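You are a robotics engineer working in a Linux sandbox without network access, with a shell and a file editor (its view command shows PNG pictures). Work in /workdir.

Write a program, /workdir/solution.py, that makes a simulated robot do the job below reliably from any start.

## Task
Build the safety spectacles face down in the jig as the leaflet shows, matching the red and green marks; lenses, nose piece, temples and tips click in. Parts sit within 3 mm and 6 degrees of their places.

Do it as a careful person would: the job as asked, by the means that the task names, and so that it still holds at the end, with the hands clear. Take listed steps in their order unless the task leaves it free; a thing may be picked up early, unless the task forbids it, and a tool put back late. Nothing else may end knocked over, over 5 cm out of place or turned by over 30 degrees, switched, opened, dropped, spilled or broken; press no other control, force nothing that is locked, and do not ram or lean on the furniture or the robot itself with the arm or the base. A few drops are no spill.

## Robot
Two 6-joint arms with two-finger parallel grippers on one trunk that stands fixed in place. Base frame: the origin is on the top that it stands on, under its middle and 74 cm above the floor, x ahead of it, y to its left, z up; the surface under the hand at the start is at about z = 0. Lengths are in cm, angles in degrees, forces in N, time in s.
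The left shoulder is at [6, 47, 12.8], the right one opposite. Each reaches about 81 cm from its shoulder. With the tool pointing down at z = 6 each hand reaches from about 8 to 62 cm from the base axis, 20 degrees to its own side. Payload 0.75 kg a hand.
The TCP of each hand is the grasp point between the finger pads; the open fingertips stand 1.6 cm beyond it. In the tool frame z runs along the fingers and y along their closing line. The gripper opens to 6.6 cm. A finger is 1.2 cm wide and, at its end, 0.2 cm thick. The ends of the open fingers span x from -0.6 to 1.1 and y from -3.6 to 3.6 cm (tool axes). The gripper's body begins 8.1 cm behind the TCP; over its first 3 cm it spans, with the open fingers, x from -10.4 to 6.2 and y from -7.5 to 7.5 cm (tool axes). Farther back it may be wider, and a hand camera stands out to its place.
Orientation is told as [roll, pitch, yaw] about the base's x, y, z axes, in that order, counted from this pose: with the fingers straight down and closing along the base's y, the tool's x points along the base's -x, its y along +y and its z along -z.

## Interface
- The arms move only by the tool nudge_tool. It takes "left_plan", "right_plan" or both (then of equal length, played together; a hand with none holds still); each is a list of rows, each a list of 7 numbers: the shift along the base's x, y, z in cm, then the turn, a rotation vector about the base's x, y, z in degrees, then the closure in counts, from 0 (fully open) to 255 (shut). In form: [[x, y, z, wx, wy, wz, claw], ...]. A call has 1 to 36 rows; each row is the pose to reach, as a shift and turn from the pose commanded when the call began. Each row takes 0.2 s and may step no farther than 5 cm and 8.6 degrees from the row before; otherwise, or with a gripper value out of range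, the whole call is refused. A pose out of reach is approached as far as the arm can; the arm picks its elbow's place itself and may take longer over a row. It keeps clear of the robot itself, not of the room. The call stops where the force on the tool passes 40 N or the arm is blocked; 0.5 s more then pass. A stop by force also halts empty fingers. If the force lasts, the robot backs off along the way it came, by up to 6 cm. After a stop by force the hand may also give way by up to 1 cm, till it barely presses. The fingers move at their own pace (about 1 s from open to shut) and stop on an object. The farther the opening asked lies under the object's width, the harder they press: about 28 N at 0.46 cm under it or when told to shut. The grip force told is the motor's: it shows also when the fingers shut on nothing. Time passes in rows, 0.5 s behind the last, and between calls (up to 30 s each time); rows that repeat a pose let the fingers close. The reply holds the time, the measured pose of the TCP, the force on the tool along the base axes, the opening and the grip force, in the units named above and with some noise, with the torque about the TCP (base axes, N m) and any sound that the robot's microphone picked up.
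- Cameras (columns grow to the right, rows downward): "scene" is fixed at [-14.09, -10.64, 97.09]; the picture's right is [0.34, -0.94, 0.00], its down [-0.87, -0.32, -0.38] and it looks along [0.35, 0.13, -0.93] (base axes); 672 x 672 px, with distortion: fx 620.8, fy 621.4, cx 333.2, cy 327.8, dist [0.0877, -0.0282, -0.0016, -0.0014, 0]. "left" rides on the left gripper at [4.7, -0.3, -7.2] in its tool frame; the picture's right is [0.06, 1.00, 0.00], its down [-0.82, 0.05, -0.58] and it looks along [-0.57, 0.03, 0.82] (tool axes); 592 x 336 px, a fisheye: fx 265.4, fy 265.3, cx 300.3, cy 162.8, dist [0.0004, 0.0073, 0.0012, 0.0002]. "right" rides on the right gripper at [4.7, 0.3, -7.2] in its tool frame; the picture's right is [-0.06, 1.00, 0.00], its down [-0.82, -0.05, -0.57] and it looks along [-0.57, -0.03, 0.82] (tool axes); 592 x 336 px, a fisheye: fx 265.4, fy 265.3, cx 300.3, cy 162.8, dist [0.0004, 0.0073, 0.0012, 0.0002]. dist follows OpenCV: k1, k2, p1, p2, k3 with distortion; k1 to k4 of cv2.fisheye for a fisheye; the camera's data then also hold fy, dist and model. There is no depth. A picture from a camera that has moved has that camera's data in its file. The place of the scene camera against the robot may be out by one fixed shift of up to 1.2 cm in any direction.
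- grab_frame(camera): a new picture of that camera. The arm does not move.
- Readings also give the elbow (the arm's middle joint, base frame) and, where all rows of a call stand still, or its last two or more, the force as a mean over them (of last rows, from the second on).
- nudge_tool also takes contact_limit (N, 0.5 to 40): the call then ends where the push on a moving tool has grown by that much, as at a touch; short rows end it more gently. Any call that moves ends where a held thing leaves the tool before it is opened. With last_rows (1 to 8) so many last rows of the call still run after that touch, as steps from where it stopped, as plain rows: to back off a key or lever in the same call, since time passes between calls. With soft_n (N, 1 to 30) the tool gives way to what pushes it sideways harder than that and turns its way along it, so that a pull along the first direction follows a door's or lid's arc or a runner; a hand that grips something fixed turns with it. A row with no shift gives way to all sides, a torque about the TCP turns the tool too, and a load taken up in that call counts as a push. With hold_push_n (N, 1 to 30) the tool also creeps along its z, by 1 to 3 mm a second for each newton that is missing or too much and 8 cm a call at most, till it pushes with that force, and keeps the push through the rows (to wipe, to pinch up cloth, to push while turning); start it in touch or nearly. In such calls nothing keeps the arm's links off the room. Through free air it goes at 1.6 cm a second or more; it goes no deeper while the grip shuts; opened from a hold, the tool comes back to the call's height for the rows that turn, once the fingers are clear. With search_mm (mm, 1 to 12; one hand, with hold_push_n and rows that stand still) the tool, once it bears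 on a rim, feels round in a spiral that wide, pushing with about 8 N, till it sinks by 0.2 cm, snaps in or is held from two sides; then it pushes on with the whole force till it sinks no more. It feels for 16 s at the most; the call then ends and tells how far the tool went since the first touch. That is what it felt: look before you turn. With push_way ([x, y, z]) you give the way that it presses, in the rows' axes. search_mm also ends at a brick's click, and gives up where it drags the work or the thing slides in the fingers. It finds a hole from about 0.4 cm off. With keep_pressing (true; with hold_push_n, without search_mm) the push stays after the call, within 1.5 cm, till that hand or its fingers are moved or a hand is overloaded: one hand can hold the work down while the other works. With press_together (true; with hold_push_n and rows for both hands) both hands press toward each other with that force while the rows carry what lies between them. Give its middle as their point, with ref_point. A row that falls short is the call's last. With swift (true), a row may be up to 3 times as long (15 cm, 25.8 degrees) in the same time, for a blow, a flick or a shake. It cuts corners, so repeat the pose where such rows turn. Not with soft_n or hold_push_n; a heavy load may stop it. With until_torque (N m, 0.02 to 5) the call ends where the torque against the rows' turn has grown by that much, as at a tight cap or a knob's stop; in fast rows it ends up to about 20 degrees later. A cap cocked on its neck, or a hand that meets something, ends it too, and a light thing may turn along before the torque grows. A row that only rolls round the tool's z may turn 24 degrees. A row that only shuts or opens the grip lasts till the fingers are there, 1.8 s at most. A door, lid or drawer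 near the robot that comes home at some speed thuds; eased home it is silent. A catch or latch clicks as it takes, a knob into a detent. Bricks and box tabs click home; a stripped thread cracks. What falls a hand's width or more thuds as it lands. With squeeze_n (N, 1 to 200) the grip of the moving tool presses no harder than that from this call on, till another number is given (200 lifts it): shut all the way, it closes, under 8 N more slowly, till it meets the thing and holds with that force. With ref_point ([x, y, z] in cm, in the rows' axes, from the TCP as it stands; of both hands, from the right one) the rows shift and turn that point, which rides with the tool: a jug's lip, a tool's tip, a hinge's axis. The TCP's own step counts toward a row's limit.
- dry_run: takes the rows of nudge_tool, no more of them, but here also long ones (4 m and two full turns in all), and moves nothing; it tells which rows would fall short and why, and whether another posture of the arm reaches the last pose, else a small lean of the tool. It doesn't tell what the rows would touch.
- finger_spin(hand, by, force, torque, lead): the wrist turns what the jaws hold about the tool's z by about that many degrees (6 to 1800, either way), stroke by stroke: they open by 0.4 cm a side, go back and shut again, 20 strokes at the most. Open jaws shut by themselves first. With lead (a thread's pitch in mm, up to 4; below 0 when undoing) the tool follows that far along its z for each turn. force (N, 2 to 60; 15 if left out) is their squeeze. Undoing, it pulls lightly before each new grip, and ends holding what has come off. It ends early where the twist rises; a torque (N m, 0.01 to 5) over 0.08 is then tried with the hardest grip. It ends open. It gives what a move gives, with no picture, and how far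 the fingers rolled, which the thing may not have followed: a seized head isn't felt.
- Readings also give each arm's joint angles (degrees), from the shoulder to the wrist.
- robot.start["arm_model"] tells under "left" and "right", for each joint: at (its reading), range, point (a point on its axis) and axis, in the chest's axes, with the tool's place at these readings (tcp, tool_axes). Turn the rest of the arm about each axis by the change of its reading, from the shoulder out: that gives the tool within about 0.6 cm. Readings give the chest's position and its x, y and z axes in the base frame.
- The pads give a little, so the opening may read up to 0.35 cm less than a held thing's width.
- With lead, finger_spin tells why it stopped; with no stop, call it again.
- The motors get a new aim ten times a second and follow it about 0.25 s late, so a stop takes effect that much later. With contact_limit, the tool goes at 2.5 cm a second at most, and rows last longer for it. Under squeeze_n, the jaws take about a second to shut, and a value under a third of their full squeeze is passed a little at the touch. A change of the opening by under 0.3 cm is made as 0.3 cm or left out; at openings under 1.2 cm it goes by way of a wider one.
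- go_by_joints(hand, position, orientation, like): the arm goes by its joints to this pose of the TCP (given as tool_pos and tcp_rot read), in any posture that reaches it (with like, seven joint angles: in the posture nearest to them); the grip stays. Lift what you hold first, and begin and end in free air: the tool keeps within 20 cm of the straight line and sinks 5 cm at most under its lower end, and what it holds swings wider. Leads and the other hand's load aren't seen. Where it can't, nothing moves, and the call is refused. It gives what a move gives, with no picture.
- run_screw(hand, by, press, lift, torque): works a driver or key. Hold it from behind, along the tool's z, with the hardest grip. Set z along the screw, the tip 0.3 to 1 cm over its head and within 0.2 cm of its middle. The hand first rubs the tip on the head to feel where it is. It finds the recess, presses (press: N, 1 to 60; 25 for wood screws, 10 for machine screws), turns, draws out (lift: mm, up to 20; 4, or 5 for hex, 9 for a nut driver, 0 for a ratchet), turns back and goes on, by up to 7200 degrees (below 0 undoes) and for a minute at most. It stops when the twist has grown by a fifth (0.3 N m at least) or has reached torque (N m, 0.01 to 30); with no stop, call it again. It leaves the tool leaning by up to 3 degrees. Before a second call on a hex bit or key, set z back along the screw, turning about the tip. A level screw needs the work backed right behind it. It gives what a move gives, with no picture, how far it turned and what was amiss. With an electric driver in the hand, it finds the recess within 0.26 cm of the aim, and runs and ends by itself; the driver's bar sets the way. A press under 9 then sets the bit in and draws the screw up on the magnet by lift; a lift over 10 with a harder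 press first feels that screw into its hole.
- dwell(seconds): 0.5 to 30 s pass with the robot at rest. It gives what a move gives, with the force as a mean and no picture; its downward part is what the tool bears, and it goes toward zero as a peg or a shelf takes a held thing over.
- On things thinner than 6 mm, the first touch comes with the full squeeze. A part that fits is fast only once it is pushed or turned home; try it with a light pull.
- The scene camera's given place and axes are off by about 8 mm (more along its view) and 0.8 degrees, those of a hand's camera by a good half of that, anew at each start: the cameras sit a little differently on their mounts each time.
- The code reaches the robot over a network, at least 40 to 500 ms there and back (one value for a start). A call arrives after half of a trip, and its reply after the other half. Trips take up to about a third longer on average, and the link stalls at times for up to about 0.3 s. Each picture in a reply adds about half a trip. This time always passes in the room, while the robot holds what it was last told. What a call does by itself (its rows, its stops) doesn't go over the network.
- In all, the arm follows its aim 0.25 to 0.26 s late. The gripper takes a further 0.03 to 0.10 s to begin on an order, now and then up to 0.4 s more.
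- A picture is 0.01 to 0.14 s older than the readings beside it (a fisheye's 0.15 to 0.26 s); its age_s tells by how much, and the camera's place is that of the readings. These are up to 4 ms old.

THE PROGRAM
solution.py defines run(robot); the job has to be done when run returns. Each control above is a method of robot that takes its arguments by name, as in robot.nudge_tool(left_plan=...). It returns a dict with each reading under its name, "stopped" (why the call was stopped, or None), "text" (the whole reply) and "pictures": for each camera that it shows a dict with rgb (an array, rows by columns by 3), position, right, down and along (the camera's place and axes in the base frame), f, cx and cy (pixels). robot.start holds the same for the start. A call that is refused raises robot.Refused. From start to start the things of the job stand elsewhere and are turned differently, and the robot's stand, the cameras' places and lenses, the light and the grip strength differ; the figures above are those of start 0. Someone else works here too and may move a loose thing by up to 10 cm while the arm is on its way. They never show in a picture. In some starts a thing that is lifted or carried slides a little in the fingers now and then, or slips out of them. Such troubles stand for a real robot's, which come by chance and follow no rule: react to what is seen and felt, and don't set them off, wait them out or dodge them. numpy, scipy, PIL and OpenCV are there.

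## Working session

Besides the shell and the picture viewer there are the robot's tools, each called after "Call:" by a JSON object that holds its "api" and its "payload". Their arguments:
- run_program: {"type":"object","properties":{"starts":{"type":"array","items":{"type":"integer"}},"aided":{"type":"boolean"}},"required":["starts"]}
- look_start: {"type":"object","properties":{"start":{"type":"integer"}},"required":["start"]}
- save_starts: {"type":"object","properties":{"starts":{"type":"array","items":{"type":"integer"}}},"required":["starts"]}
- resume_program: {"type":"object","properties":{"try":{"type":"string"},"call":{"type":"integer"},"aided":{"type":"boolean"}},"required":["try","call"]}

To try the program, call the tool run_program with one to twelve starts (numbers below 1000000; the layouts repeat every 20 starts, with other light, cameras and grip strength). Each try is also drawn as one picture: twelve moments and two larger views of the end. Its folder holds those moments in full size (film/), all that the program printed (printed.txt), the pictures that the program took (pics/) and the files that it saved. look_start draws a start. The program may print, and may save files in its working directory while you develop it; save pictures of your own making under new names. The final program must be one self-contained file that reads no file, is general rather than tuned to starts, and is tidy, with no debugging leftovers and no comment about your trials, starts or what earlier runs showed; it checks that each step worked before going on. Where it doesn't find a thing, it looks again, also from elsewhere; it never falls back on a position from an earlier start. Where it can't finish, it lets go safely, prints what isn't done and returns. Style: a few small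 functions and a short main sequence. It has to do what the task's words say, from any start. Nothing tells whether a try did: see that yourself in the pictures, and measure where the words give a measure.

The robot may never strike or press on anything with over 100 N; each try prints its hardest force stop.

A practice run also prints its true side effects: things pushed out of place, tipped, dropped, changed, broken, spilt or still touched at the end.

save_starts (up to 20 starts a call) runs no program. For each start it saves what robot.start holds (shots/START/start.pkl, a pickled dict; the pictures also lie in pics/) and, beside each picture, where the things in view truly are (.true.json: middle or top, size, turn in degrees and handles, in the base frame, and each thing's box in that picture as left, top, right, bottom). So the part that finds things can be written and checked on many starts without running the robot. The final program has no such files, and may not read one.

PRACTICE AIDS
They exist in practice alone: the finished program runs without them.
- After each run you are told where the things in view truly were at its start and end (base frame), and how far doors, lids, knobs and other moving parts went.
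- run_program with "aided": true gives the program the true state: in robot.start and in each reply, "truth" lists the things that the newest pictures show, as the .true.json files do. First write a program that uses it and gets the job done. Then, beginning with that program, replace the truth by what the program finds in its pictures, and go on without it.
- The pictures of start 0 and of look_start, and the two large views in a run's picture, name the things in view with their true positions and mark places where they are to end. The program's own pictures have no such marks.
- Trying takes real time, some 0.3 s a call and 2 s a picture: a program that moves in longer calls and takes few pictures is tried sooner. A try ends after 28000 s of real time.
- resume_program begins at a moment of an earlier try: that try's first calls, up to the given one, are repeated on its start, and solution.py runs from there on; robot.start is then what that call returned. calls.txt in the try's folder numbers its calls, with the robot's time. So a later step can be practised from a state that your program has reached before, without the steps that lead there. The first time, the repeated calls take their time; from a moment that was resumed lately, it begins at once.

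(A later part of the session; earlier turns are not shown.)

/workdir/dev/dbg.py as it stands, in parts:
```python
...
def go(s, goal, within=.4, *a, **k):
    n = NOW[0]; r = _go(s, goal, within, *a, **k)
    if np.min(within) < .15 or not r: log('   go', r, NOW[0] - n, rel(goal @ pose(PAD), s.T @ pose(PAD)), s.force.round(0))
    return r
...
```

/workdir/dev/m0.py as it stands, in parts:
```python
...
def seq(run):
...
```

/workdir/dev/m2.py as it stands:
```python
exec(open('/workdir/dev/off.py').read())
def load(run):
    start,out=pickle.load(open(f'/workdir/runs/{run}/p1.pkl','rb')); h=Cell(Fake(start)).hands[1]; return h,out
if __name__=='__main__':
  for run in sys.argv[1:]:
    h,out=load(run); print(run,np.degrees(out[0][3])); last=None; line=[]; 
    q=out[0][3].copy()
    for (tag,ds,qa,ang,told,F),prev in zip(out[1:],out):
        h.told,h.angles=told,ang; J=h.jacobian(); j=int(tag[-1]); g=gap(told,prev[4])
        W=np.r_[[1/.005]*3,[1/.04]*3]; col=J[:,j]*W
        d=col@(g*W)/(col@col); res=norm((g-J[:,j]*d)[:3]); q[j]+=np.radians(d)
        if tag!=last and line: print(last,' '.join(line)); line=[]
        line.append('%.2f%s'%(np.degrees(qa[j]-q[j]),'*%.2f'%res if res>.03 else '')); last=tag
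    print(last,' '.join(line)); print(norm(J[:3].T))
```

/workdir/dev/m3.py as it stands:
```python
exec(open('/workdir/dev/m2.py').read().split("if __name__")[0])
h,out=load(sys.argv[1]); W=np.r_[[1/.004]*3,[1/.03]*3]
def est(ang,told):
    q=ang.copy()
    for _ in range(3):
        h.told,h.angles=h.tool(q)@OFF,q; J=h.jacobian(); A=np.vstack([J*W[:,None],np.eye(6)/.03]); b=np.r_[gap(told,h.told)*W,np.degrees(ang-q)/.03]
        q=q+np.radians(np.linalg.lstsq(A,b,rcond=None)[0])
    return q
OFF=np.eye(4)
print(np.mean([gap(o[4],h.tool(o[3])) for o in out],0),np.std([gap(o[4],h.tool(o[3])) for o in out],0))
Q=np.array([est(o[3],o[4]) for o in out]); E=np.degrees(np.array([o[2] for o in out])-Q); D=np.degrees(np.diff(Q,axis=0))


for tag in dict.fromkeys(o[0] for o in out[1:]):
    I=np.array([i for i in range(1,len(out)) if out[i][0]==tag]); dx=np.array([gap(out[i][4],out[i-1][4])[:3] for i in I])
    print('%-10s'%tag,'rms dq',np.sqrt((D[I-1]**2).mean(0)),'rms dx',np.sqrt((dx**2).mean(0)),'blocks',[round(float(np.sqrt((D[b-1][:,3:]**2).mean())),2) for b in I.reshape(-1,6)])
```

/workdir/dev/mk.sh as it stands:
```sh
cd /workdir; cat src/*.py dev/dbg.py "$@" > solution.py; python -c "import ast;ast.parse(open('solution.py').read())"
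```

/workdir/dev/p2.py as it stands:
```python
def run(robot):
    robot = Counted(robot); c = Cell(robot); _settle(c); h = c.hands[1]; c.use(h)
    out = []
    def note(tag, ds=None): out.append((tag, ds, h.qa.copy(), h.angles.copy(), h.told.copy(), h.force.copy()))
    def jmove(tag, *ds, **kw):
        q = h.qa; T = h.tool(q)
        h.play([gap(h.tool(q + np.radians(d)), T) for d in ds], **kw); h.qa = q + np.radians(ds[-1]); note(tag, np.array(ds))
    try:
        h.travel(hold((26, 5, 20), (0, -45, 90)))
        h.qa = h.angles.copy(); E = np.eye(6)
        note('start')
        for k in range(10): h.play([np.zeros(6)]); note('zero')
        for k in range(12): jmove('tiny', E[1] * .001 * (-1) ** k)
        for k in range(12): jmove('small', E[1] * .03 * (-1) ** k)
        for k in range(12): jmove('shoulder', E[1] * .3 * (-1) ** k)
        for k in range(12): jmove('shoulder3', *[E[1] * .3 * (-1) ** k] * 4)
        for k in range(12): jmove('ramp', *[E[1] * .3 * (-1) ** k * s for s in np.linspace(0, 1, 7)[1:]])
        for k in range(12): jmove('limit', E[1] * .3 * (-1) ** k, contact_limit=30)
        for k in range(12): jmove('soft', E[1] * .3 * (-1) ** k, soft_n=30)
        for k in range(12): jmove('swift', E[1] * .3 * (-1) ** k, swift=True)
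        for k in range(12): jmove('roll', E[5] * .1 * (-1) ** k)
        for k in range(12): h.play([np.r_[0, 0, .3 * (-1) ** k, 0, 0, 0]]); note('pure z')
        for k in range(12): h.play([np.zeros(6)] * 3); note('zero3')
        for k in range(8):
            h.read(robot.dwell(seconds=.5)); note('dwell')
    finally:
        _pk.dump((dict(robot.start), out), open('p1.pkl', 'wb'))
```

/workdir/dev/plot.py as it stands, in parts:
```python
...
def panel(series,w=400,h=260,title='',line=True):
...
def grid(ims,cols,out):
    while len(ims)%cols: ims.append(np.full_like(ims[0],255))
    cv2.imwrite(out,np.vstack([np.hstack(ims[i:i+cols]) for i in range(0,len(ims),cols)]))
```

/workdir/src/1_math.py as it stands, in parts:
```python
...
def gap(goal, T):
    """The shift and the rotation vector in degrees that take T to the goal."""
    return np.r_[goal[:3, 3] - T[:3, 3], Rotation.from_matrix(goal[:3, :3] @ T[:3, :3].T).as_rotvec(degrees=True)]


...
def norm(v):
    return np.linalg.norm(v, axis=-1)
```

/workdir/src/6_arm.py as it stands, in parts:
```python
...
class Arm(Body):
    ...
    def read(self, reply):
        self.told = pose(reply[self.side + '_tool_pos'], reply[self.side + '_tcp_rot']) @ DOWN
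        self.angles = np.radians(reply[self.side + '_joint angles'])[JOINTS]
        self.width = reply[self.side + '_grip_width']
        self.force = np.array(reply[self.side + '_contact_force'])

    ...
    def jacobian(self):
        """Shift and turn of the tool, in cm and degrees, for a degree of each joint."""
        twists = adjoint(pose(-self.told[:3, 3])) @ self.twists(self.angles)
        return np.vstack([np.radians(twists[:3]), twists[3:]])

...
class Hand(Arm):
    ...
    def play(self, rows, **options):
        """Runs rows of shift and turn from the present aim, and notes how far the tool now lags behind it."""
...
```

```bash
cd /workdir; python - <<'E'
s=open('dev/p2.py').read()
a=s.index("        for k in range(10): h.play"); b=s.index("    finally")
s=s[:a]+'''        jmove('pre', E[1] * 2)
        for rep in range(2):
            for d in (.03, .06, .1, .2):
                for k in range(18): jmove('down%.2f' % d, E[1] * d)
            jmove('pre', -E[1] * 5, -E[1] * 9); jmove('pre', E[1] * 2)
        for d in (.03, .06, .12):
            for k in range(18): jmove('base%.2f' % d, E[0] * d)
        for d in (.08, .16):
            for k in range(18): jmove('wrist%.2f' % d, E[4] * d)
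'''+s[b:]
open('dev/p4.py','w').write(s)
s=open('dev/m3.py').read()
s=s[:s.index('for tag in dict')]+'''
import itertools
for tag,g in itertools.groupby(range(1,len(out)),key=lambda i:out[i][0]):
    I=np.array(list(g))
    if tag=='pre': continue
    dx=np.array([gap(out[i][4],out[i-1][4])[:3] for i in I]); j=np.argmax(abs(out[I[0]][1][-1]))
    h.told,h.angles=out[I[0]][4],out[I[0]][3]; u=h.jacobian()[:3,j]; u/=norm(u); lat=dx-np.outer(dx@u,u)
    print('%-9s'%tag,'rms dq',np.sqrt((D[I-1]**2).mean(0)),'along',' '.join('%d'%round(v*100) for v in dx@u),'| aside',' '.join('%d'%round(v*100) for v in norm(lat)),'| total %.2f'%norm(lat.sum(0)))
'''
open('dev/m4.py','w').write(s)
E
sh dev/mk.sh dev/p4.py
```

```text
(no output)
```

Call:
{"api": "run_program", "payload": {"starts": [0,2], "aided": true}}

```text
start 0: the program ran to its end; ended at 217 s after 243 calls; force stops 0; side effects: none; picture: runs/027_start0/film.png
truly, at the start (base frame, cm): frame front middle [22.5, 27.0, 3.0], turned -90.0 degrees; side shield middle [22.1, -15.5, 3.2], turned -90.0 degrees; side shield middle [22.1, -20.5, 3.2], turned -90.0 degrees; red-dot lens middle [32.0, 32.0, 2.8], turned -90.0 degrees; red-band temple middle [31.0, -15.5, 6.2], turned -90.0 degrees; ear tip middle [29.9, -25.5, 4.0], turned -90.0 degrees; green-dot lens middle [32.2, 22.0, 2.8], turned -92.0 degrees; green-band temple middle [31.0, -20.5, 6.2], turned -90.0 degrees; ear tip middle [29.9, -30.5, 4.0], turned -90.0 degrees; nose piece middle [30.6, -38.3, 0.8], turned 94.0 degrees; leaflet middle [51.0, -10.6, 13.3], turned -93.0 degrees; steel test ball middle [44.0, 29.0, 1.2], turned -90.0 degrees
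truly, at the end (base frame, cm): frame front middle [22.5, 27.0, 3.0], turned -90.0 degrees; side shield middle [22.1, -15.5, 3.2], turned -90.0 degrees; side shield middle [22.1, -20.5, 3.2], turned -90.0 degrees; red-dot lens middle [32.0, 32.0, 2.8], turned -90.0 degrees; red-band temple middle [31.0, -15.5, 6.2], turned -90.0 degrees; ear tip middle [29.9, -25.5, 4.0], turned -90.0 degrees; green-dot lens middle [32.2, 22.0, 2.8], turned -92.0 degrees; green-band temple middle [31.0, -20.5, 6.2], turned -90.0 degrees; ear tip middle [29.9, -30.5, 4.0], turned -90.0 degrees; nose piece middle [30.6, -38.3, 0.8], turned 94.0 degrees; steel test ball middle [44.0, 29.0, 1.2], turned -90.0 degrees; leaflet middle [51.0, -10.6, 13.3], turned -93.0 degrees

start 2: the program ran to its end; ended at 252 s after 244 calls; force stops 0; side effects: none; picture: runs/027_start2/film.png
truly, at the start (base frame, cm): frame front middle [28.0, 22.0, 3.0], turned -91.0 degrees; side shield middle [27.1, -20.5, 3.2], turned -90.0 degrees; side shield middle [27.1, -25.5, 3.2], turned -90.0 degrees; red-dot lens middle [37.0, 27.0, 2.8], turned -90.0 degrees; red-band temple middle [36.0, -20.5, 6.2], turned -90.0 degrees; ear tip middle [34.9, -30.5, 4.0], turned -90.0 degrees; green-dot lens middle [37.0, 18.8, 2.6], turned -98.0 degrees; green-band temple middle [36.0, -25.5, 6.2], turned -90.0 degrees; ear tip middle [34.9, -35.5, 4.0], turned -90.0 degrees; nose piece middle [42.7, -44.0, 0.8], turned -57.0 degrees; leaflet middle [52.0, -10.9, 13.3], turned -79.0 degrees
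truly, at the end (base frame, cm): frame front middle [28.0, 22.0, 3.0], turned -91.0 degrees; side shield middle [27.1, -20.5, 3.2], turned -90.0 degrees; side shield middle [27.1, -25.5, 3.2], turned -90.0 degrees; red-dot lens middle [37.0, 27.0, 2.8], turned -90.0 degrees; red-band temple middle [36.0, -20.5, 6.2], turned -90.0 degrees; ear tip middle [34.9, -30.5, 4.0], turned -90.0 degrees; green-dot lens middle [37.0, 18.8, 2.6], turned -98.0 degrees; green-band temple middle [36.0, -25.5, 6.2], turned -90.0 degrees; ear tip middle [34.9, -35.5, 4.0], turned -90.0 degrees; nose piece middle [42.7, -44.0, 0.8], turned -57.0 degrees; leaflet middle [52.0, -10.9, 13.3], turned -79.0 degrees; steel test ball middle [49.0, 24.0, 1.2], turned -90.0 degrees
```

```bash
cd /workdir; python dev/m4.py 027_start0;  python dev/m4.py 027_start2
```

```text
[ 0.02 -0.03  0.03  0.04  0.03 -0.04] [0.03 0.02 0.04 0.06 0.04 0.05]
down0.03  rms dq [0.02 0.06 0.03 0.09 0.12 0.07] along 3 3 9 10 2 2 1 1 2 2 0 3 24 8 -1 1 1 1 | aside 5 4 1 5 1 0 2 1 2 0 3 2 14 5 2 1 1 1 | total 0.22
down0.06  rms dq [0.02 0.07 0.04 0.09 0.13 0.09] along 0 4 2 14 1 0 16 3 15 9 3 1 4 3 0 9 8 1 | aside 3 4 2 1 2 5 4 3 8 1 0 1 2 2 4 2 11 2 | total 0.13
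down0.10  rms dq [0.03 0.15 0.06 0.19 0.19 0.2 ] along 4 19 6 31 19 0 3 5 3 2 21 5 5 9 49 5 5 -4 | aside 1 0 5 2 10 1 1 8 3 3 6 1 3 2 17 2 1 9 | total 0.03
down0.20  rms dq [0.02 0.24 0.04 0.13 0.18 0.17] along 10 13 42 14 1 47 2 22 36 12 14 21 18 9 23 25 12 43 | aside 5 4 12 1 6 13 1 1 1 4 2 0 2 2 3 1 4 13 | total 0.29
down0.03  rms dq [0.02 0.02 0.02 0.16 0.08 0.22] along 1 0 1 2 0 2 2 2 3 2 -2 2 3 1 3 1 13 3 | aside 0 1 0 0 1 4 1 1 2 0 2 1 2 1 0 2 10 8 | total 0.22
down0.06  rms dq [0.01 0.09 0.03 0.07 0.07 0.05] along 1 0 -1 9 3 0 3 22 15 0 2 3 17 10 3 3 5 2 | aside 1 1 4 1 0 5 1 3 1 3 1 0 1 1 1 1 2 2 | total 0.15
down0.10  rms dq [0.02 0.16 0.04 0.17 0.21 0.15] along 7 2 5 5 33 6 5 19 0 34 1 12 11 1 15 0 24 31 | aside 6 1 2 4 14 1 1 5 7 1 1 5 0 0 1 6 1 18 | total 0.24
down0.20  rms dq [0.02 0.22 0.03 0.22 0.16 0.3 ] along -10 24 11 46 4 17 21 8 31 11 10 25 14 13 46 5 23 2 | aside 15 8 1 14 3 3 3 3 7 6 1 3 1 4 12 1 5 3 | total 0.08
base0.03  rms dq [0.07 0.03 0.09 0.07 0.14 0.11] along 2 0 1 16 0 3 0 15 1 10 2 0 0 0 1 6 0 1 | aside 3 1 1 3 1 2 1 2 1 15 17 1 1 2 1 2 1 1 | total 0.09
base0.06  rms dq [0.09 0.01 0.02 0.15 0.06 0.31] along 9 9 10 4 6 9 3 0 1 1 15 1 4 17 5 5 0 0 | aside 1 1 2 2 2 4 2 1 2 2 3 1 0 2 2 2 1 1 | total 0.15
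base0.12  rms dq [0.15 0.02 0.09 0.25 0.19 0.33] along 6 18 8 19 15 15 3 18 13 1 7 15 16 7 19 9 11 6 | aside 16 3 2 14 4 3 7 4 3 3 1 16 3 7 11 2 1 2 | total 0.07
wrist0.08 rms dq [0.02 0.02 0.04 0.18 0.17 0.19] along 3 1 1 1 5 1 10 0 1 2 2 19 0 0 15 4 -5 -2 | aside 4 1 1 3 13 1 7 1 1 2 1 5 2 1 7 1 4 2 | total 0.12
wrist0.16 rms dq [0.02 0.01 0.02 0.22 0.26 0.26] along -1 5 -1 19 1 2 0 11 0 10 0 14 0 20 2 21 -2 -1 | aside 1 2 1 8 1 2 1 8 0 8 0 8 0 11 5 6 2 1 | total 0.05
[ 0.02  0.02  0.02  0.04  0.03 -0.03] [0.03 0.02 0.03 0.05 0.05 0.06]
down0.03  rms dq [0.01 0.02 0.06 0.13 0.05 0.1 ] along 10 4 -1 3 4 5 2 2 2 4 2 4 4 3 3 0 1 2 | aside 11 1 0 1 1 4 3 1 1 2 1 1 1 2 0 2 3 1 | total 0.16
down0.06  rms dq [0.02 0.12 0.03 0.1  0.16 0.07] along 3 6 2 7 3 43 -1 -1 2 1 23 -1 0 2 0 3 0 18 | aside 1 3 0 2 1 18 9 4 0 1 9 2 0 4 2 1 5 1 | total 0.15
down0.10  rms dq [0.02 0.12 0.02 0.15 0.1  0.15] along 6 18 1 13 5 9 9 4 3 21 7 13 2 0 2 39 8 10 | aside 1 3 1 2 2 3 1 2 1 2 5 4 0 3 3 13 2 0 | total 0.14
down0.20  rms dq [0.03 0.21 0.06 0.23 0.11 0.21] along 24 6 27 17 17 7 30 5 9 39 27 14 19 17 19 7 30 28 | aside 10 6 10 6 5 7 5 7 3 11 2 7 13 3 4 5 8 6 | total 0.20
down0.03  rms dq [0.01 0.01 0.02 0.1  0.03 0.08] along -1 -2 -1 -1 0 1 1 2 1 1 1 1 1 5 1 0 1 2 | aside 1 3 1 2 1 0 1 0 0 1 1 2 1 7 0 1 0 1 | total 0.03
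down0.06  rms dq [0.02 0.05 0.04 0.16 0.13 0.16] along 6 2 1 10 0 6 2 1 20 -2 1 7 0 3 8 2 3 7 | aside 1 1 1 5 4 3 0 5 17 6 5 2 4 1 8 3 6 2 | total 0.06
down0.10  rms dq [0.02 0.15 0.06 0.18 0.18 0.19] along 33 10 21 5 0 3 6 12 44 -2 0 1 0 21 25 -1 15 11 | aside 13 1 4 3 1 3 6 4 21 5 4 1 6 1 6 2 9 2 | total 0.28
down0.20  rms dq [0.02 0.24 0.04 0.23 0.16 0.2 ] along -4 26 27 12 17 23 15 18 20 26 12 9 56 3 30 -1 28 28 | aside 9 6 4 5 8 4 4 4 11 5 2 11 19 1 7 4 9 0 | total 0.08
base0.03  rms dq [0.05 0.02 0.02 0.06 0.03 0.08] along 2 -1 0 5 7 0 4 0 5 3 8 7 1 7 0 1 0 1 | aside 2 1 0 1 3 1 1 2 2 3 3 2 1 2 1 0 1 1 | total 0.14
base0.06  rms dq [0.08 0.02 0.03 0.2  0.1  0.25] along 6 7 15 -1 4 10 3 8 1 10 1 9 12 0 4 10 9 0 | aside 2 3 7 9 1 2 3 2 1 2 1 3 10 5 4 1 0 0 | total 0.08
base0.12  rms dq [0.14 0.02 0.04 0.12 0.19 0.18] along 6 7 15 6 14 14 0 7 24 11 16 12 11 15 15 15 3 2 | aside 2 2 3 1 7 7 1 0 2 9 3 0 10 2 5 0 8 2 | total 0.05
wrist0.08 rms dq [0.02 0.02 0.03 0.11 0.21 0.11] along 6 1 1 0 2 2 1 4 22 0 -1 21 -4 -1 4 1 -1 -3 | aside 8 1 1 1 0 2 1 5 1 1 1 7 2 2 0 2 2 3 | total 0.10
wrist0.16 rms dq [0.02 0.01 0.04 0.14 0.34 0.15] along 5 0 2 14 6 1 4 21 0 0 15 5 1 1 1 7 32 -3 | aside 1 1 0 5 1 1 3 2 1 1 4 1 1 2 2 7 11 1 | total 0.03
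```

```bash
cd /workdir; cat > dev/m5.py <<'E'
exec(open('/workdir/dev/m0.py').read().split("if __name__")[0])
from plot import panel,grid
R=[r for r in seq(sys.argv[1])[sys.argv[2]] if int(sys.argv[3])<=r['n']<=int(sys.argv[4]) and r['F'][2]<5]
tau=[];e=[];dq=[]
for r in R:
    J=r['J'].copy(); J[:3]=np.degrees(J[:3])/100
    tau.append(-J.T@np.r_[r['F'],r['tq']]); e.append(np.degrees(r['a']-r['q'])); dq.append(np.degrees(r['q']-r['q0']))
tau,e,dq=map(np.array,(tau,e,dq))
grid([panel([(e[:,j],tau[:,j])],line=False,title='tau vs e %d'%j) for j in range(6)]+[panel([(dq[:,j].clip(-1,1),tau[:,j])],line=False,title='tau vs dq %d'%j) for j in range(6)],3,'/tmp/a.png')
E
python dev/m5.py 023_start0 right 880 1530
```

```text
(no output)
```

View /tmp/a.png

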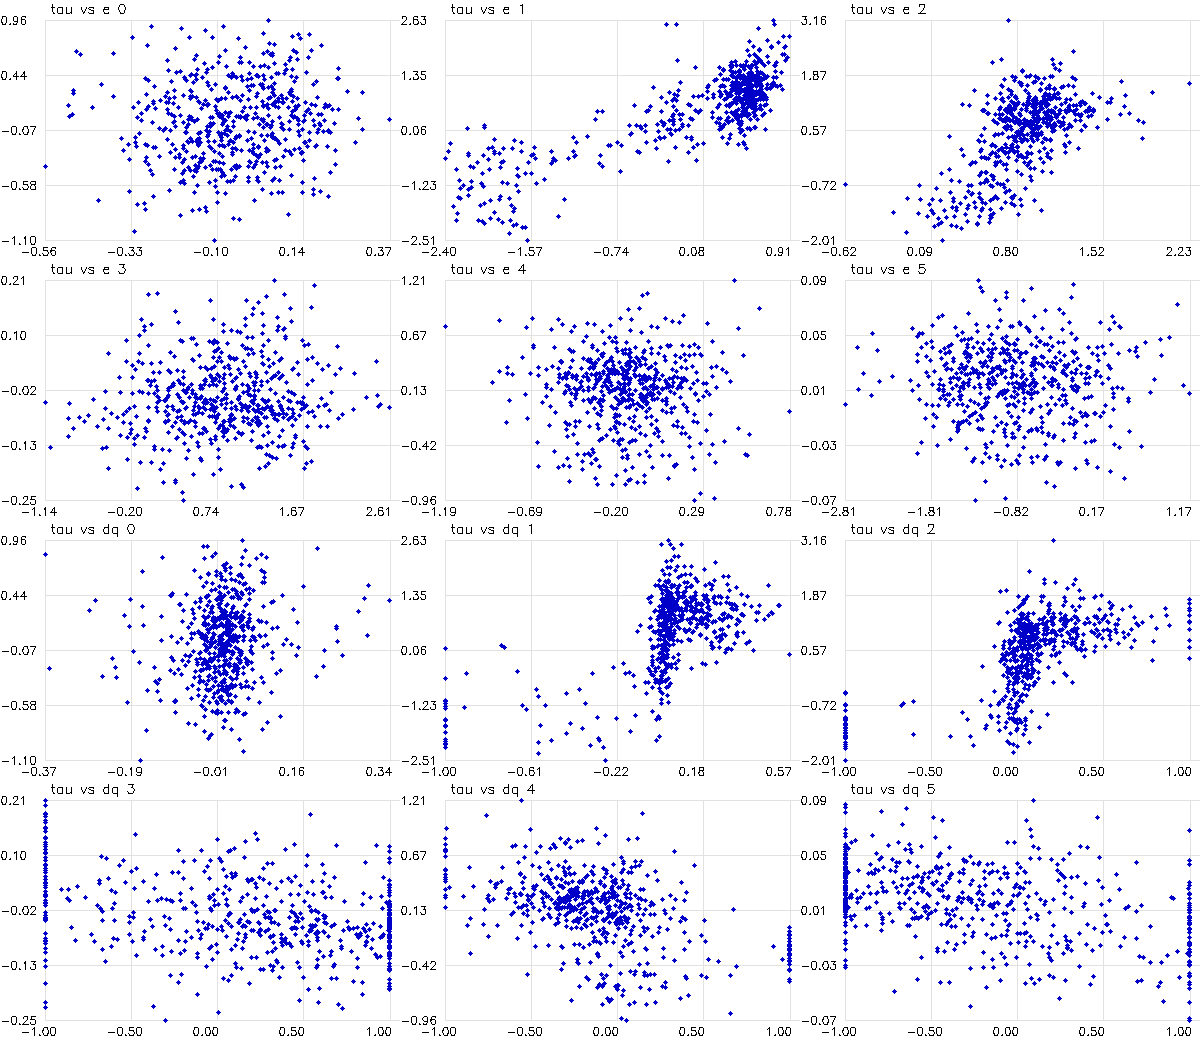

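```bash
cd /workdir; cat > dev/m6.py <<'E'
exec(open('/workdir/dev/m4.py').read().split("import itertools")[0])
from plot import panel,grid
I=np.arange(2,len(out)); S=np.cumsum([abs(out[i][1][-1]).max() if out[i][0]!='pre' else .5 for i in I])
grid([panel([(I[:150],E[I[:150],j]-E[I[:150],j].mean())],w=1500,h=170,title='e %d'%j) for j in range(6)],1,'/tmp/a.png')
E
python dev/m6.py 027_start0
```

```text
[ 0.02 -0.03  0.03  0.04  0.03 -0.04] [0.03 0.02 0.04 0.06 0.04 0.05]
```

View /tmp/a.png

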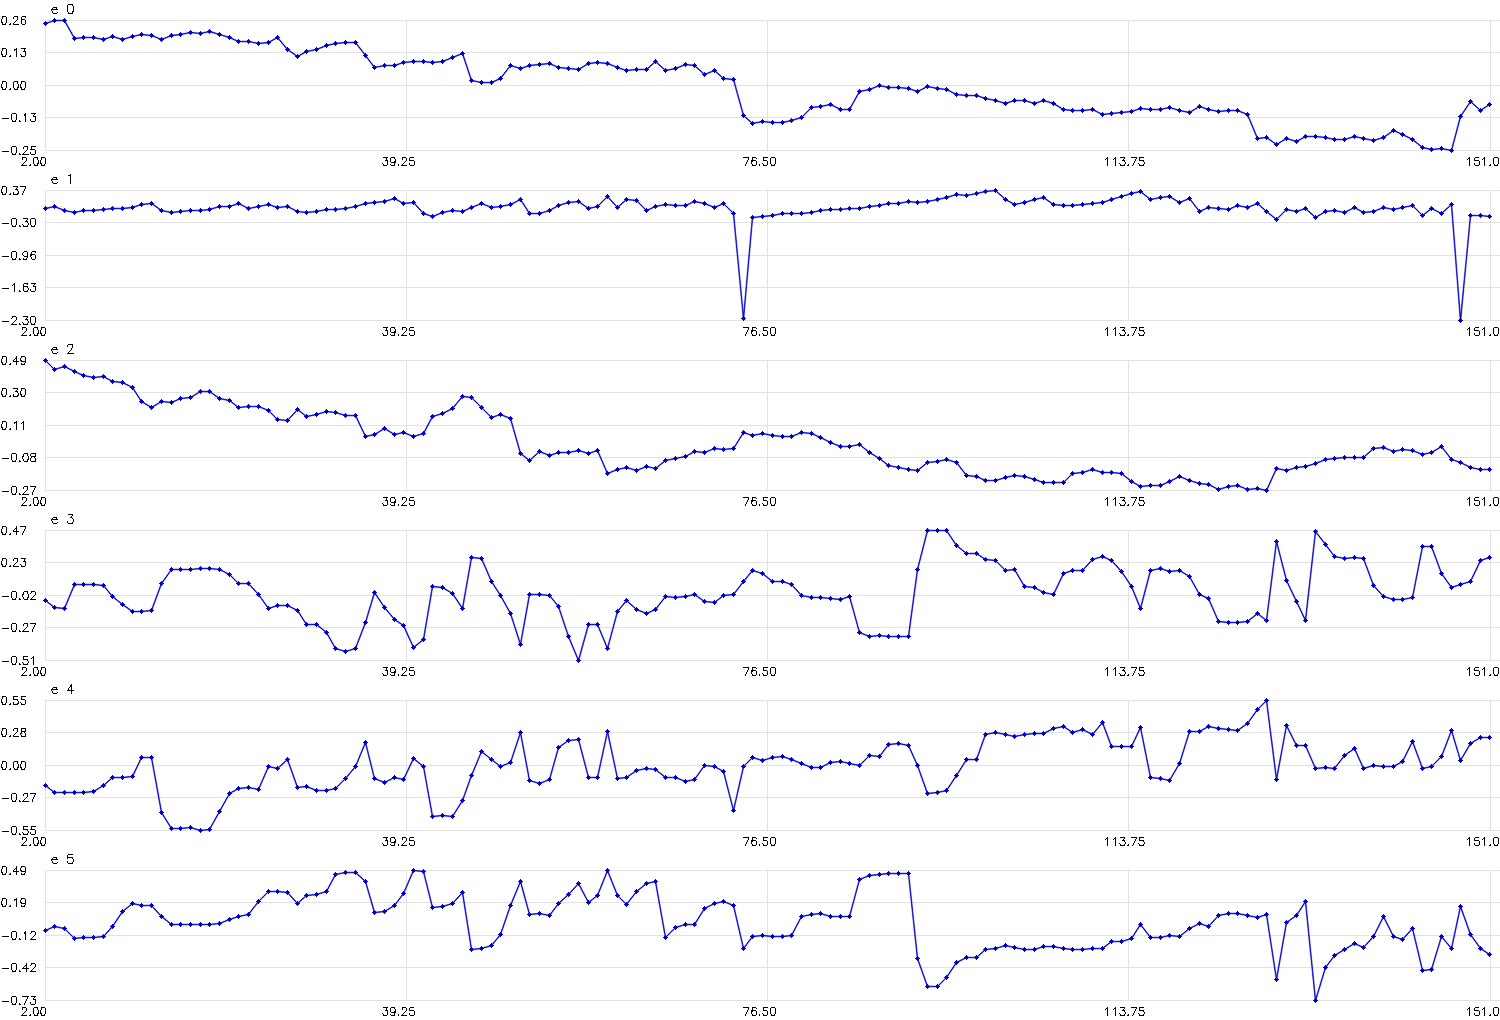

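```bash
cd /workdir; python - <<'E'
s=open('dev/p2.py').read()
a=s.index("        for k in range(10): h.play"); b=s.index("    finally")
s=s[:a]+'''        def go(tag, *v): h.play([np.r_[v, 0, 0, 0]]); note(tag, np.array(v))
        go('pre', 0, 0, -2.5)
        for rep in range(2):
            for d in (.05, .1, .2):
                for k in range(16): go('z%.2f' % d, 0, 0, -d)
            go('pre', 0, 0, 4); go('pre', 0, 0, 4.1); go('pre', 0, 0, -2.5)
        for d in (.05, -.05, .1, -.1):
            for k in range(14): go('x%.2f' % d, d, 0, 0)
        for d in (.05, -.05, .1, -.1):
            for k in range(14): go('y%.2f' % d, 0, d, 0)
'''+s[b:]
open('dev/p5.py','w').write(s)
s=open('dev/m4.py').read()
s=s[:s.index('for tag,g in')]+'''for tag,g in itertools.groupby(range(1,len(out)),key=lambda i:out[i][0]):
    I=np.array(list(g))
    if tag=='pre': continue
    dx=np.array([gap(out[i][4],out[i-1][4])[:3] for i in I])
    print('%-7s'%tag,' | '.join(' '.join('%d'%round(v*100) for v in dx[:,k]) for k in range(3)),'total',dx.sum(0))
'''
open('dev/m7.py','w').write(s)
E
sh dev/mk.sh dev/p5.py
```

```text
(no output)
```

Call:
{"api": "run_program", "payload": {"starts": [0,2], "aided": true}}

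```text
start 0: the program ran to its end; ended at 196 s after 219 calls; force stops 0; side effects: none; picture: runs/028_start0/film.png
truly, at the start (base frame, cm): frame front middle [22.5, 27.0, 3.0], turned -90.0 degrees; side shield middle [22.1, -15.5, 3.2], turned -90.0 degrees; side shield middle [22.1, -20.5, 3.2], turned -90.0 degrees; red-dot lens middle [32.0, 32.0, 2.8], turned -90.0 degrees; red-band temple middle [31.0, -15.5, 6.2], turned -90.0 degrees; ear tip middle [29.9, -25.5, 4.0], turned -90.0 degrees; green-dot lens middle [32.2, 22.0, 2.8], turned -92.0 degrees; green-band temple middle [31.0, -20.5, 6.2], turned -90.0 degrees; ear tip middle [29.9, -30.5, 4.0], turned -90.0 degrees; nose piece middle [30.6, -38.3, 0.8], turned 94.0 degrees; leaflet middle [51.0, -10.6, 13.3], turned -93.0 degrees; steel test ball middle [44.0, 29.0, 1.2], turned -90.0 degrees
truly, at the end (base frame, cm): frame front middle [22.5, 27.0, 3.0], turned -90.0 degrees; side shield middle [22.1, -15.5, 3.2], turned -90.0 degrees; side shield middle [22.1, -20.5, 3.2], turned -90.0 degrees; red-dot lens middle [32.0, 32.0, 2.8], turned -90.0 degrees; red-band temple middle [31.0, -15.5, 6.2], turned -90.0 degrees; ear tip middle [29.9, -25.5, 4.0], turned -90.0 degrees; green-dot lens middle [32.2, 22.0, 2.8], turned -92.0 degrees; green-band temple middle [31.0, -20.5, 6.2], turned -90.0 degrees; ear tip middle [29.9, -30.5, 4.0], turned -90.0 degrees; nose piece middle [30.6, -38.3, 0.8], turned 94.0 degrees; leaflet middle [51.0, -10.6, 13.3], turned -93.0 degrees; steel test ball middle [44.0, 29.0, 1.2], turned -90.0 degrees

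start 2: the program ran to its end; ended at 227 s after 220 calls; force stops 0; side effects: none; picture: runs/028_start2/film.png
truly, at the start (base frame, cm): frame front middle [28.0, 22.0, 3.0], turned -91.0 degrees; side shield middle [27.1, -20.5, 3.2], turned -90.0 degrees; side shield middle [27.1, -25.5, 3.2], turned -90.0 degrees; red-dot lens middle [37.0, 27.0, 2.8], turned -90.0 degrees; red-band temple middle [36.0, -20.5, 6.2], turned -90.0 degrees; ear tip middle [34.9, -30.5, 4.0], turned -90.0 degrees; green-dot lens middle [37.0, 18.8, 2.6], turned -98.0 degrees; green-band temple middle [36.0, -25.5, 6.2], turned -90.0 degrees; ear tip middle [34.9, -35.5, 4.0], turned -90.0 degrees; nose piece middle [42.7, -44.0, 0.8], turned -57.0 degrees; leaflet middle [52.0, -10.9, 13.3], turned -79.0 degrees
truly, at the end (base frame, cm): frame front middle [28.0, 22.0, 3.0], turned -91.0 degrees; side shield middle [27.1, -20.5, 3.2], turned -90.0 degrees; side shield middle [27.1, -25.5, 3.2], turned -90.0 degrees; red-dot lens middle [37.0, 27.0, 2.8], turned -90.0 degrees; red-band temple middle [36.0, -20.5, 6.2], turned -90.0 degrees; ear tip middle [34.9, -30.5, 4.0], turned -90.0 degrees; green-dot lens middle [37.0, 18.8, 2.6], turned -98.0 degrees; green-band temple middle [36.0, -25.5, 6.2], turned -90.0 degrees; ear tip middle [34.9, -35.5, 4.0], turned -90.0 degrees; nose piece middle [42.7, -44.0, 0.8], turned -57.0 degrees; leaflet middle [52.0, -10.9, 13.3], turned -79.0 degrees; steel test ball middle [49.0, 24.0, 1.2], turned -90.0 degrees
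```

```bash
cd /workdir; python dev/m7.py 028_start0;  python dev/m7.py 028_start2
```

```text
[ 0.02 -0.02  0.03  0.04  0.04 -0.02] [0.03 0.02 0.04 0.05 0.05 0.06]
z0.05   -2 -2 -1 -1 -1 -1 -7 0 0 1 2 0 -1 1 -2 0 | 2 -3 0 0 3 -4 -1 -4 1 1 3 -1 2 -3 -4 0 | -11 -19 -4 0 -1 -16 -7 -13 -2 -2 -6 -3 0 -11 -17 -3 total [-0.14 -0.08 -1.15]
z0.10   -3 2 0 0 3 -1 -5 3 2 3 -2 -1 -1 -4 1 -1 | 0 4 -2 4 1 0 -2 4 2 3 -10 3 0 3 0 -1 | -4 -4 -13 -7 -9 -6 -16 -16 -1 -6 -24 -7 -3 -4 -11 -8 total [-0.04  0.09 -1.39]
z0.20   1 -1 3 -1 -2 0 0 -2 1 4 0 1 -3 1 -7 5 | -6 0 5 -5 3 0 -1 0 1 1 3 -1 -4 1 -3 8 | -23 -14 -22 -22 -13 -25 -19 -20 -23 -18 -21 -22 -14 -10 -29 -25 total [ 0.    0.02 -3.2 ]
z0.05   -11 -1 -1 -7 0 -1 1 -1 -1 -1 -5 -1 2 -2 0 -1 | 2 -1 -1 -4 0 0 3 -1 0 -1 -5 -1 2 0 1 -1 | -14 -2 -2 -22 -1 -1 2 -2 -1 -2 -11 -1 1 0 -2 -2 total [-0.3  -0.07 -0.6 ]
z0.10   0 3 0 -1 2 -2 -2 0 -5 -4 0 -1 0 1 1 -2 | 2 3 2 -1 3 -1 2 4 -10 1 -1 -6 -3 0 2 3 | -5 2 0 -3 0 -10 -8 0 -22 -7 -4 -12 -13 -2 -1 -5 total [-0.1  0.  -0.9]
z0.20   -5 4 0 -2 3 0 -4 -5 4 -1 3 -1 -1 3 1 1 | 1 1 0 -6 2 8 -7 -4 -3 3 1 2 -6 3 3 5 | -7 -25 -19 -24 -19 -18 -15 -22 -18 -14 -26 -19 -25 -21 -10 -26 total [ 0.    0.03 -3.08]
x0.05   -4 -3 0 2 12 2 5 8 1 0 14 -1 14 8 | -1 0 -1 -1 -5 -3 -3 -5 -5 0 -7 1 -5 -6 | -5 0 -1 0 0 -1 1 -2 -3 1 1 2 3 -1 total [ 0.58 -0.41 -0.05]
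x-0.05  0 1 0 -12 -1 -9 -1 -1 -13 -13 -1 0 -4 -2 | 1 0 1 10 0 7 0 1 2 4 0 0 2 1 | 2 1 2 1 0 2 -1 0 1 -1 0 -2 -1 -4 total [-0.56  0.29  0.  ]
x0.10   0 0 12 15 1 12 4 7 19 2 9 4 6 13 | -1 0 -4 -14 0 -3 2 0 -9 8 -3 0 -2 0 | -1 1 2 -3 3 4 6 8 4 14 2 4 0 12 total [ 1.04 -0.26  0.56]
x-0.10  5 0 -2 -8 -9 -12 0 -11 -12 -9 -5 -17 -7 -16 | -1 2 1 7 3 3 1 5 -2 4 -6 8 0 7 | 2 1 -1 1 -4 0 -1 -9 -5 -8 -15 -6 -1 -6 total [-1.03  0.32 -0.52]
y0.05   -3 -1 -1 0 -5 -3 0 0 0 -1 -14 -4 1 8 | -1 0 -1 0 1 1 1 1 0 6 3 2 2 11 | -2 -1 0 1 -1 -3 2 2 3 6 1 1 3 21 total [-0.23  0.26  0.33]
y-0.05  0 1 0 1 0 0 2 -5 0 1 0 0 -2 1 | 2 1 0 0 0 0 -1 -4 -1 -1 -13 -1 -8 -5 | 2 2 1 0 -1 -1 0 -13 -2 -1 -17 -2 -19 -11 total [-0.01 -0.31 -0.62]
y0.10   0 2 6 1 4 -5 0 -1 4 4 -3 -4 -6 4 | -1 -1 6 6 9 11 8 7 9 13 6 7 7 10 | 0 1 16 15 11 20 16 16 1 -7 5 -14 2 0 total [0.06 0.97 0.82]
y-0.10  1 -1 -2 5 -4 -3 0 -5 12 -4 -2 1 -2 1 | 1 2 1 -3 -4 -11 -4 -12 -12 -12 -4 -7 -4 -15 | 1 0 0 -2 -11 -19 -7 -24 -13 -23 -10 -7 -7 -16 total [-0.03 -0.84 -1.38]
[ 0.02  0.01  0.02  0.05  0.03 -0.04] [0.03 0.02 0.04 0.05 0.05 0.05]
z0.05   -4 -1 1 -7 -3 -1 -2 -1 -1 2 0 -3 1 0 -1 0 | 0 0 -3 4 -1 -1 0 0 5 -3 -1 -5 0 -1 -1 4 | -8 -4 -5 -8 -10 -4 -1 -3 2 -7 -4 -12 -12 -4 -1 -7 total [-0.2  -0.03 -0.88]
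z0.10   3 3 -5 0 4 4 0 7 -2 1 1 -4 2 1 -3 -1 | 6 3 -4 0 -2 -4 0 6 -4 2 1 0 3 -3 2 -2 | -7 -6 -18 -3 -9 -8 -5 -11 -13 -14 -10 -8 -5 -7 -9 -11 total [ 0.11  0.04 -1.44]
z0.20   -2 -3 4 -1 6 -11 1 5 -3 5 0 -4 -1 -2 -2 0 | -3 -3 5 5 4 -7 2 4 2 0 -4 -3 -2 6 -2 -1 | -19 -22 -16 -15 -19 -26 -16 -24 -30 -8 -23 -21 -19 -19 -17 -18 total [-0.08  0.03 -3.12]
z0.05   0 -5 2 -1 2 3 0 0 0 0 0 3 0 -2 2 -2 | 3 2 2 -1 3 2 -1 0 3 0 0 -4 -1 0 3 0 | -3 -3 0 -3 1 3 -3 -2 -5 -2 -2 -10 -3 -2 1 -3 total [ 0.02  0.11 -0.36]
z0.10   0 0 0 -2 2 4 -1 2 -2 3 -1 0 -1 -1 -5 2 | 1 -1 1 -6 -2 1 5 1 1 0 1 -1 -2 -1 0 -1 | -1 -3 -4 -16 -5 -2 -9 -10 -3 -13 -9 -12 -9 -5 -16 -13 total [ 0.   -0.03 -1.3 ]
z0.20   -2 4 1 -3 4 -4 -1 -1 2 1 2 1 2 -6 2 -3 | 4 2 -1 -4 0 -1 2 -1 4 0 4 3 0 -6 4 -6 | -6 -20 -25 -22 -23 -19 -24 -14 -19 -17 -29 -17 -20 -19 -22 -25 total [-0.01  0.04 -3.21]
x0.05   1 0 2 10 15 1 1 6 2 1 10 2 9 1 | 1 -1 0 -5 -5 0 0 -3 2 1 -3 1 -1 1 | 0 -1 0 1 1 2 0 0 3 2 4 2 3 2 total [ 0.61 -0.12  0.19]
x-0.05  2 0 -1 -6 -1 -10 -1 0 -1 0 -13 -1 -3 -16 | 1 2 0 3 0 1 0 0 0 -1 7 -1 -2 2 | 2 0 -2 0 -1 -1 -2 -1 -2 -2 -2 -3 -8 -6 total [-0.51  0.12 -0.28]
x0.10   -3 3 3 17 9 9 3 12 14 7 18 6 12 10 | 1 -1 -1 -5 -2 -3 0 -3 -2 4 -4 7 -2 -5 | -1 0 1 1 5 0 2 10 9 9 0 2 1 5 total [ 1.2  -0.16  0.44]
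x-0.10  2 1 -3 -3 -5 -12 -13 -11 -14 -2 -18 -3 -14 -12 | 4 2 2 2 2 2 7 2 5 -1 -4 0 7 -6 | -7 2 0 0 -1 -3 -7 -3 -7 -3 -22 -2 -2 -18 total [-1.07  0.24 -0.73]
y0.05   -1 -12 0 0 -4 2 0 -1 0 1 -4 -1 1 3 | -1 3 0 1 2 2 2 1 2 9 4 12 2 6 | -2 -2 1 2 1 4 3 3 4 15 3 12 3 11 total [-0.16  0.45  0.58]
y-0.05  -1 -4 1 0 1 -4 0 6 0 -1 0 -1 11 -4 | 3 2 1 0 -1 -3 -2 -5 -2 -8 -1 -2 -4 -6 | 2 1 -1 -1 0 -5 -3 -8 -3 -10 -2 -2 -3 -5 total [ 0.04 -0.28 -0.4 ]
y0.10   -2 0 0 0 1 6 -5 -5 0 -5 3 6 -5 -1 | -1 -1 0 0 1 15 7 11 3 7 16 16 9 8 | -1 -1 0 1 2 23 8 16 3 0 4 0 -8 6 total [-0.07  0.91  0.53]
y-0.10  2 -1 -1 0 -8 11 5 -2 -1 0 2 -6 -1 1 | 4 1 0 -1 -9 -7 -11 -19 -2 -2 -7 -15 -6 -10 | 2 0 -2 -3 -18 -7 -18 -27 -2 -3 -10 -26 -12 -12 total [ 0.01 -0.84 -1.38]
```

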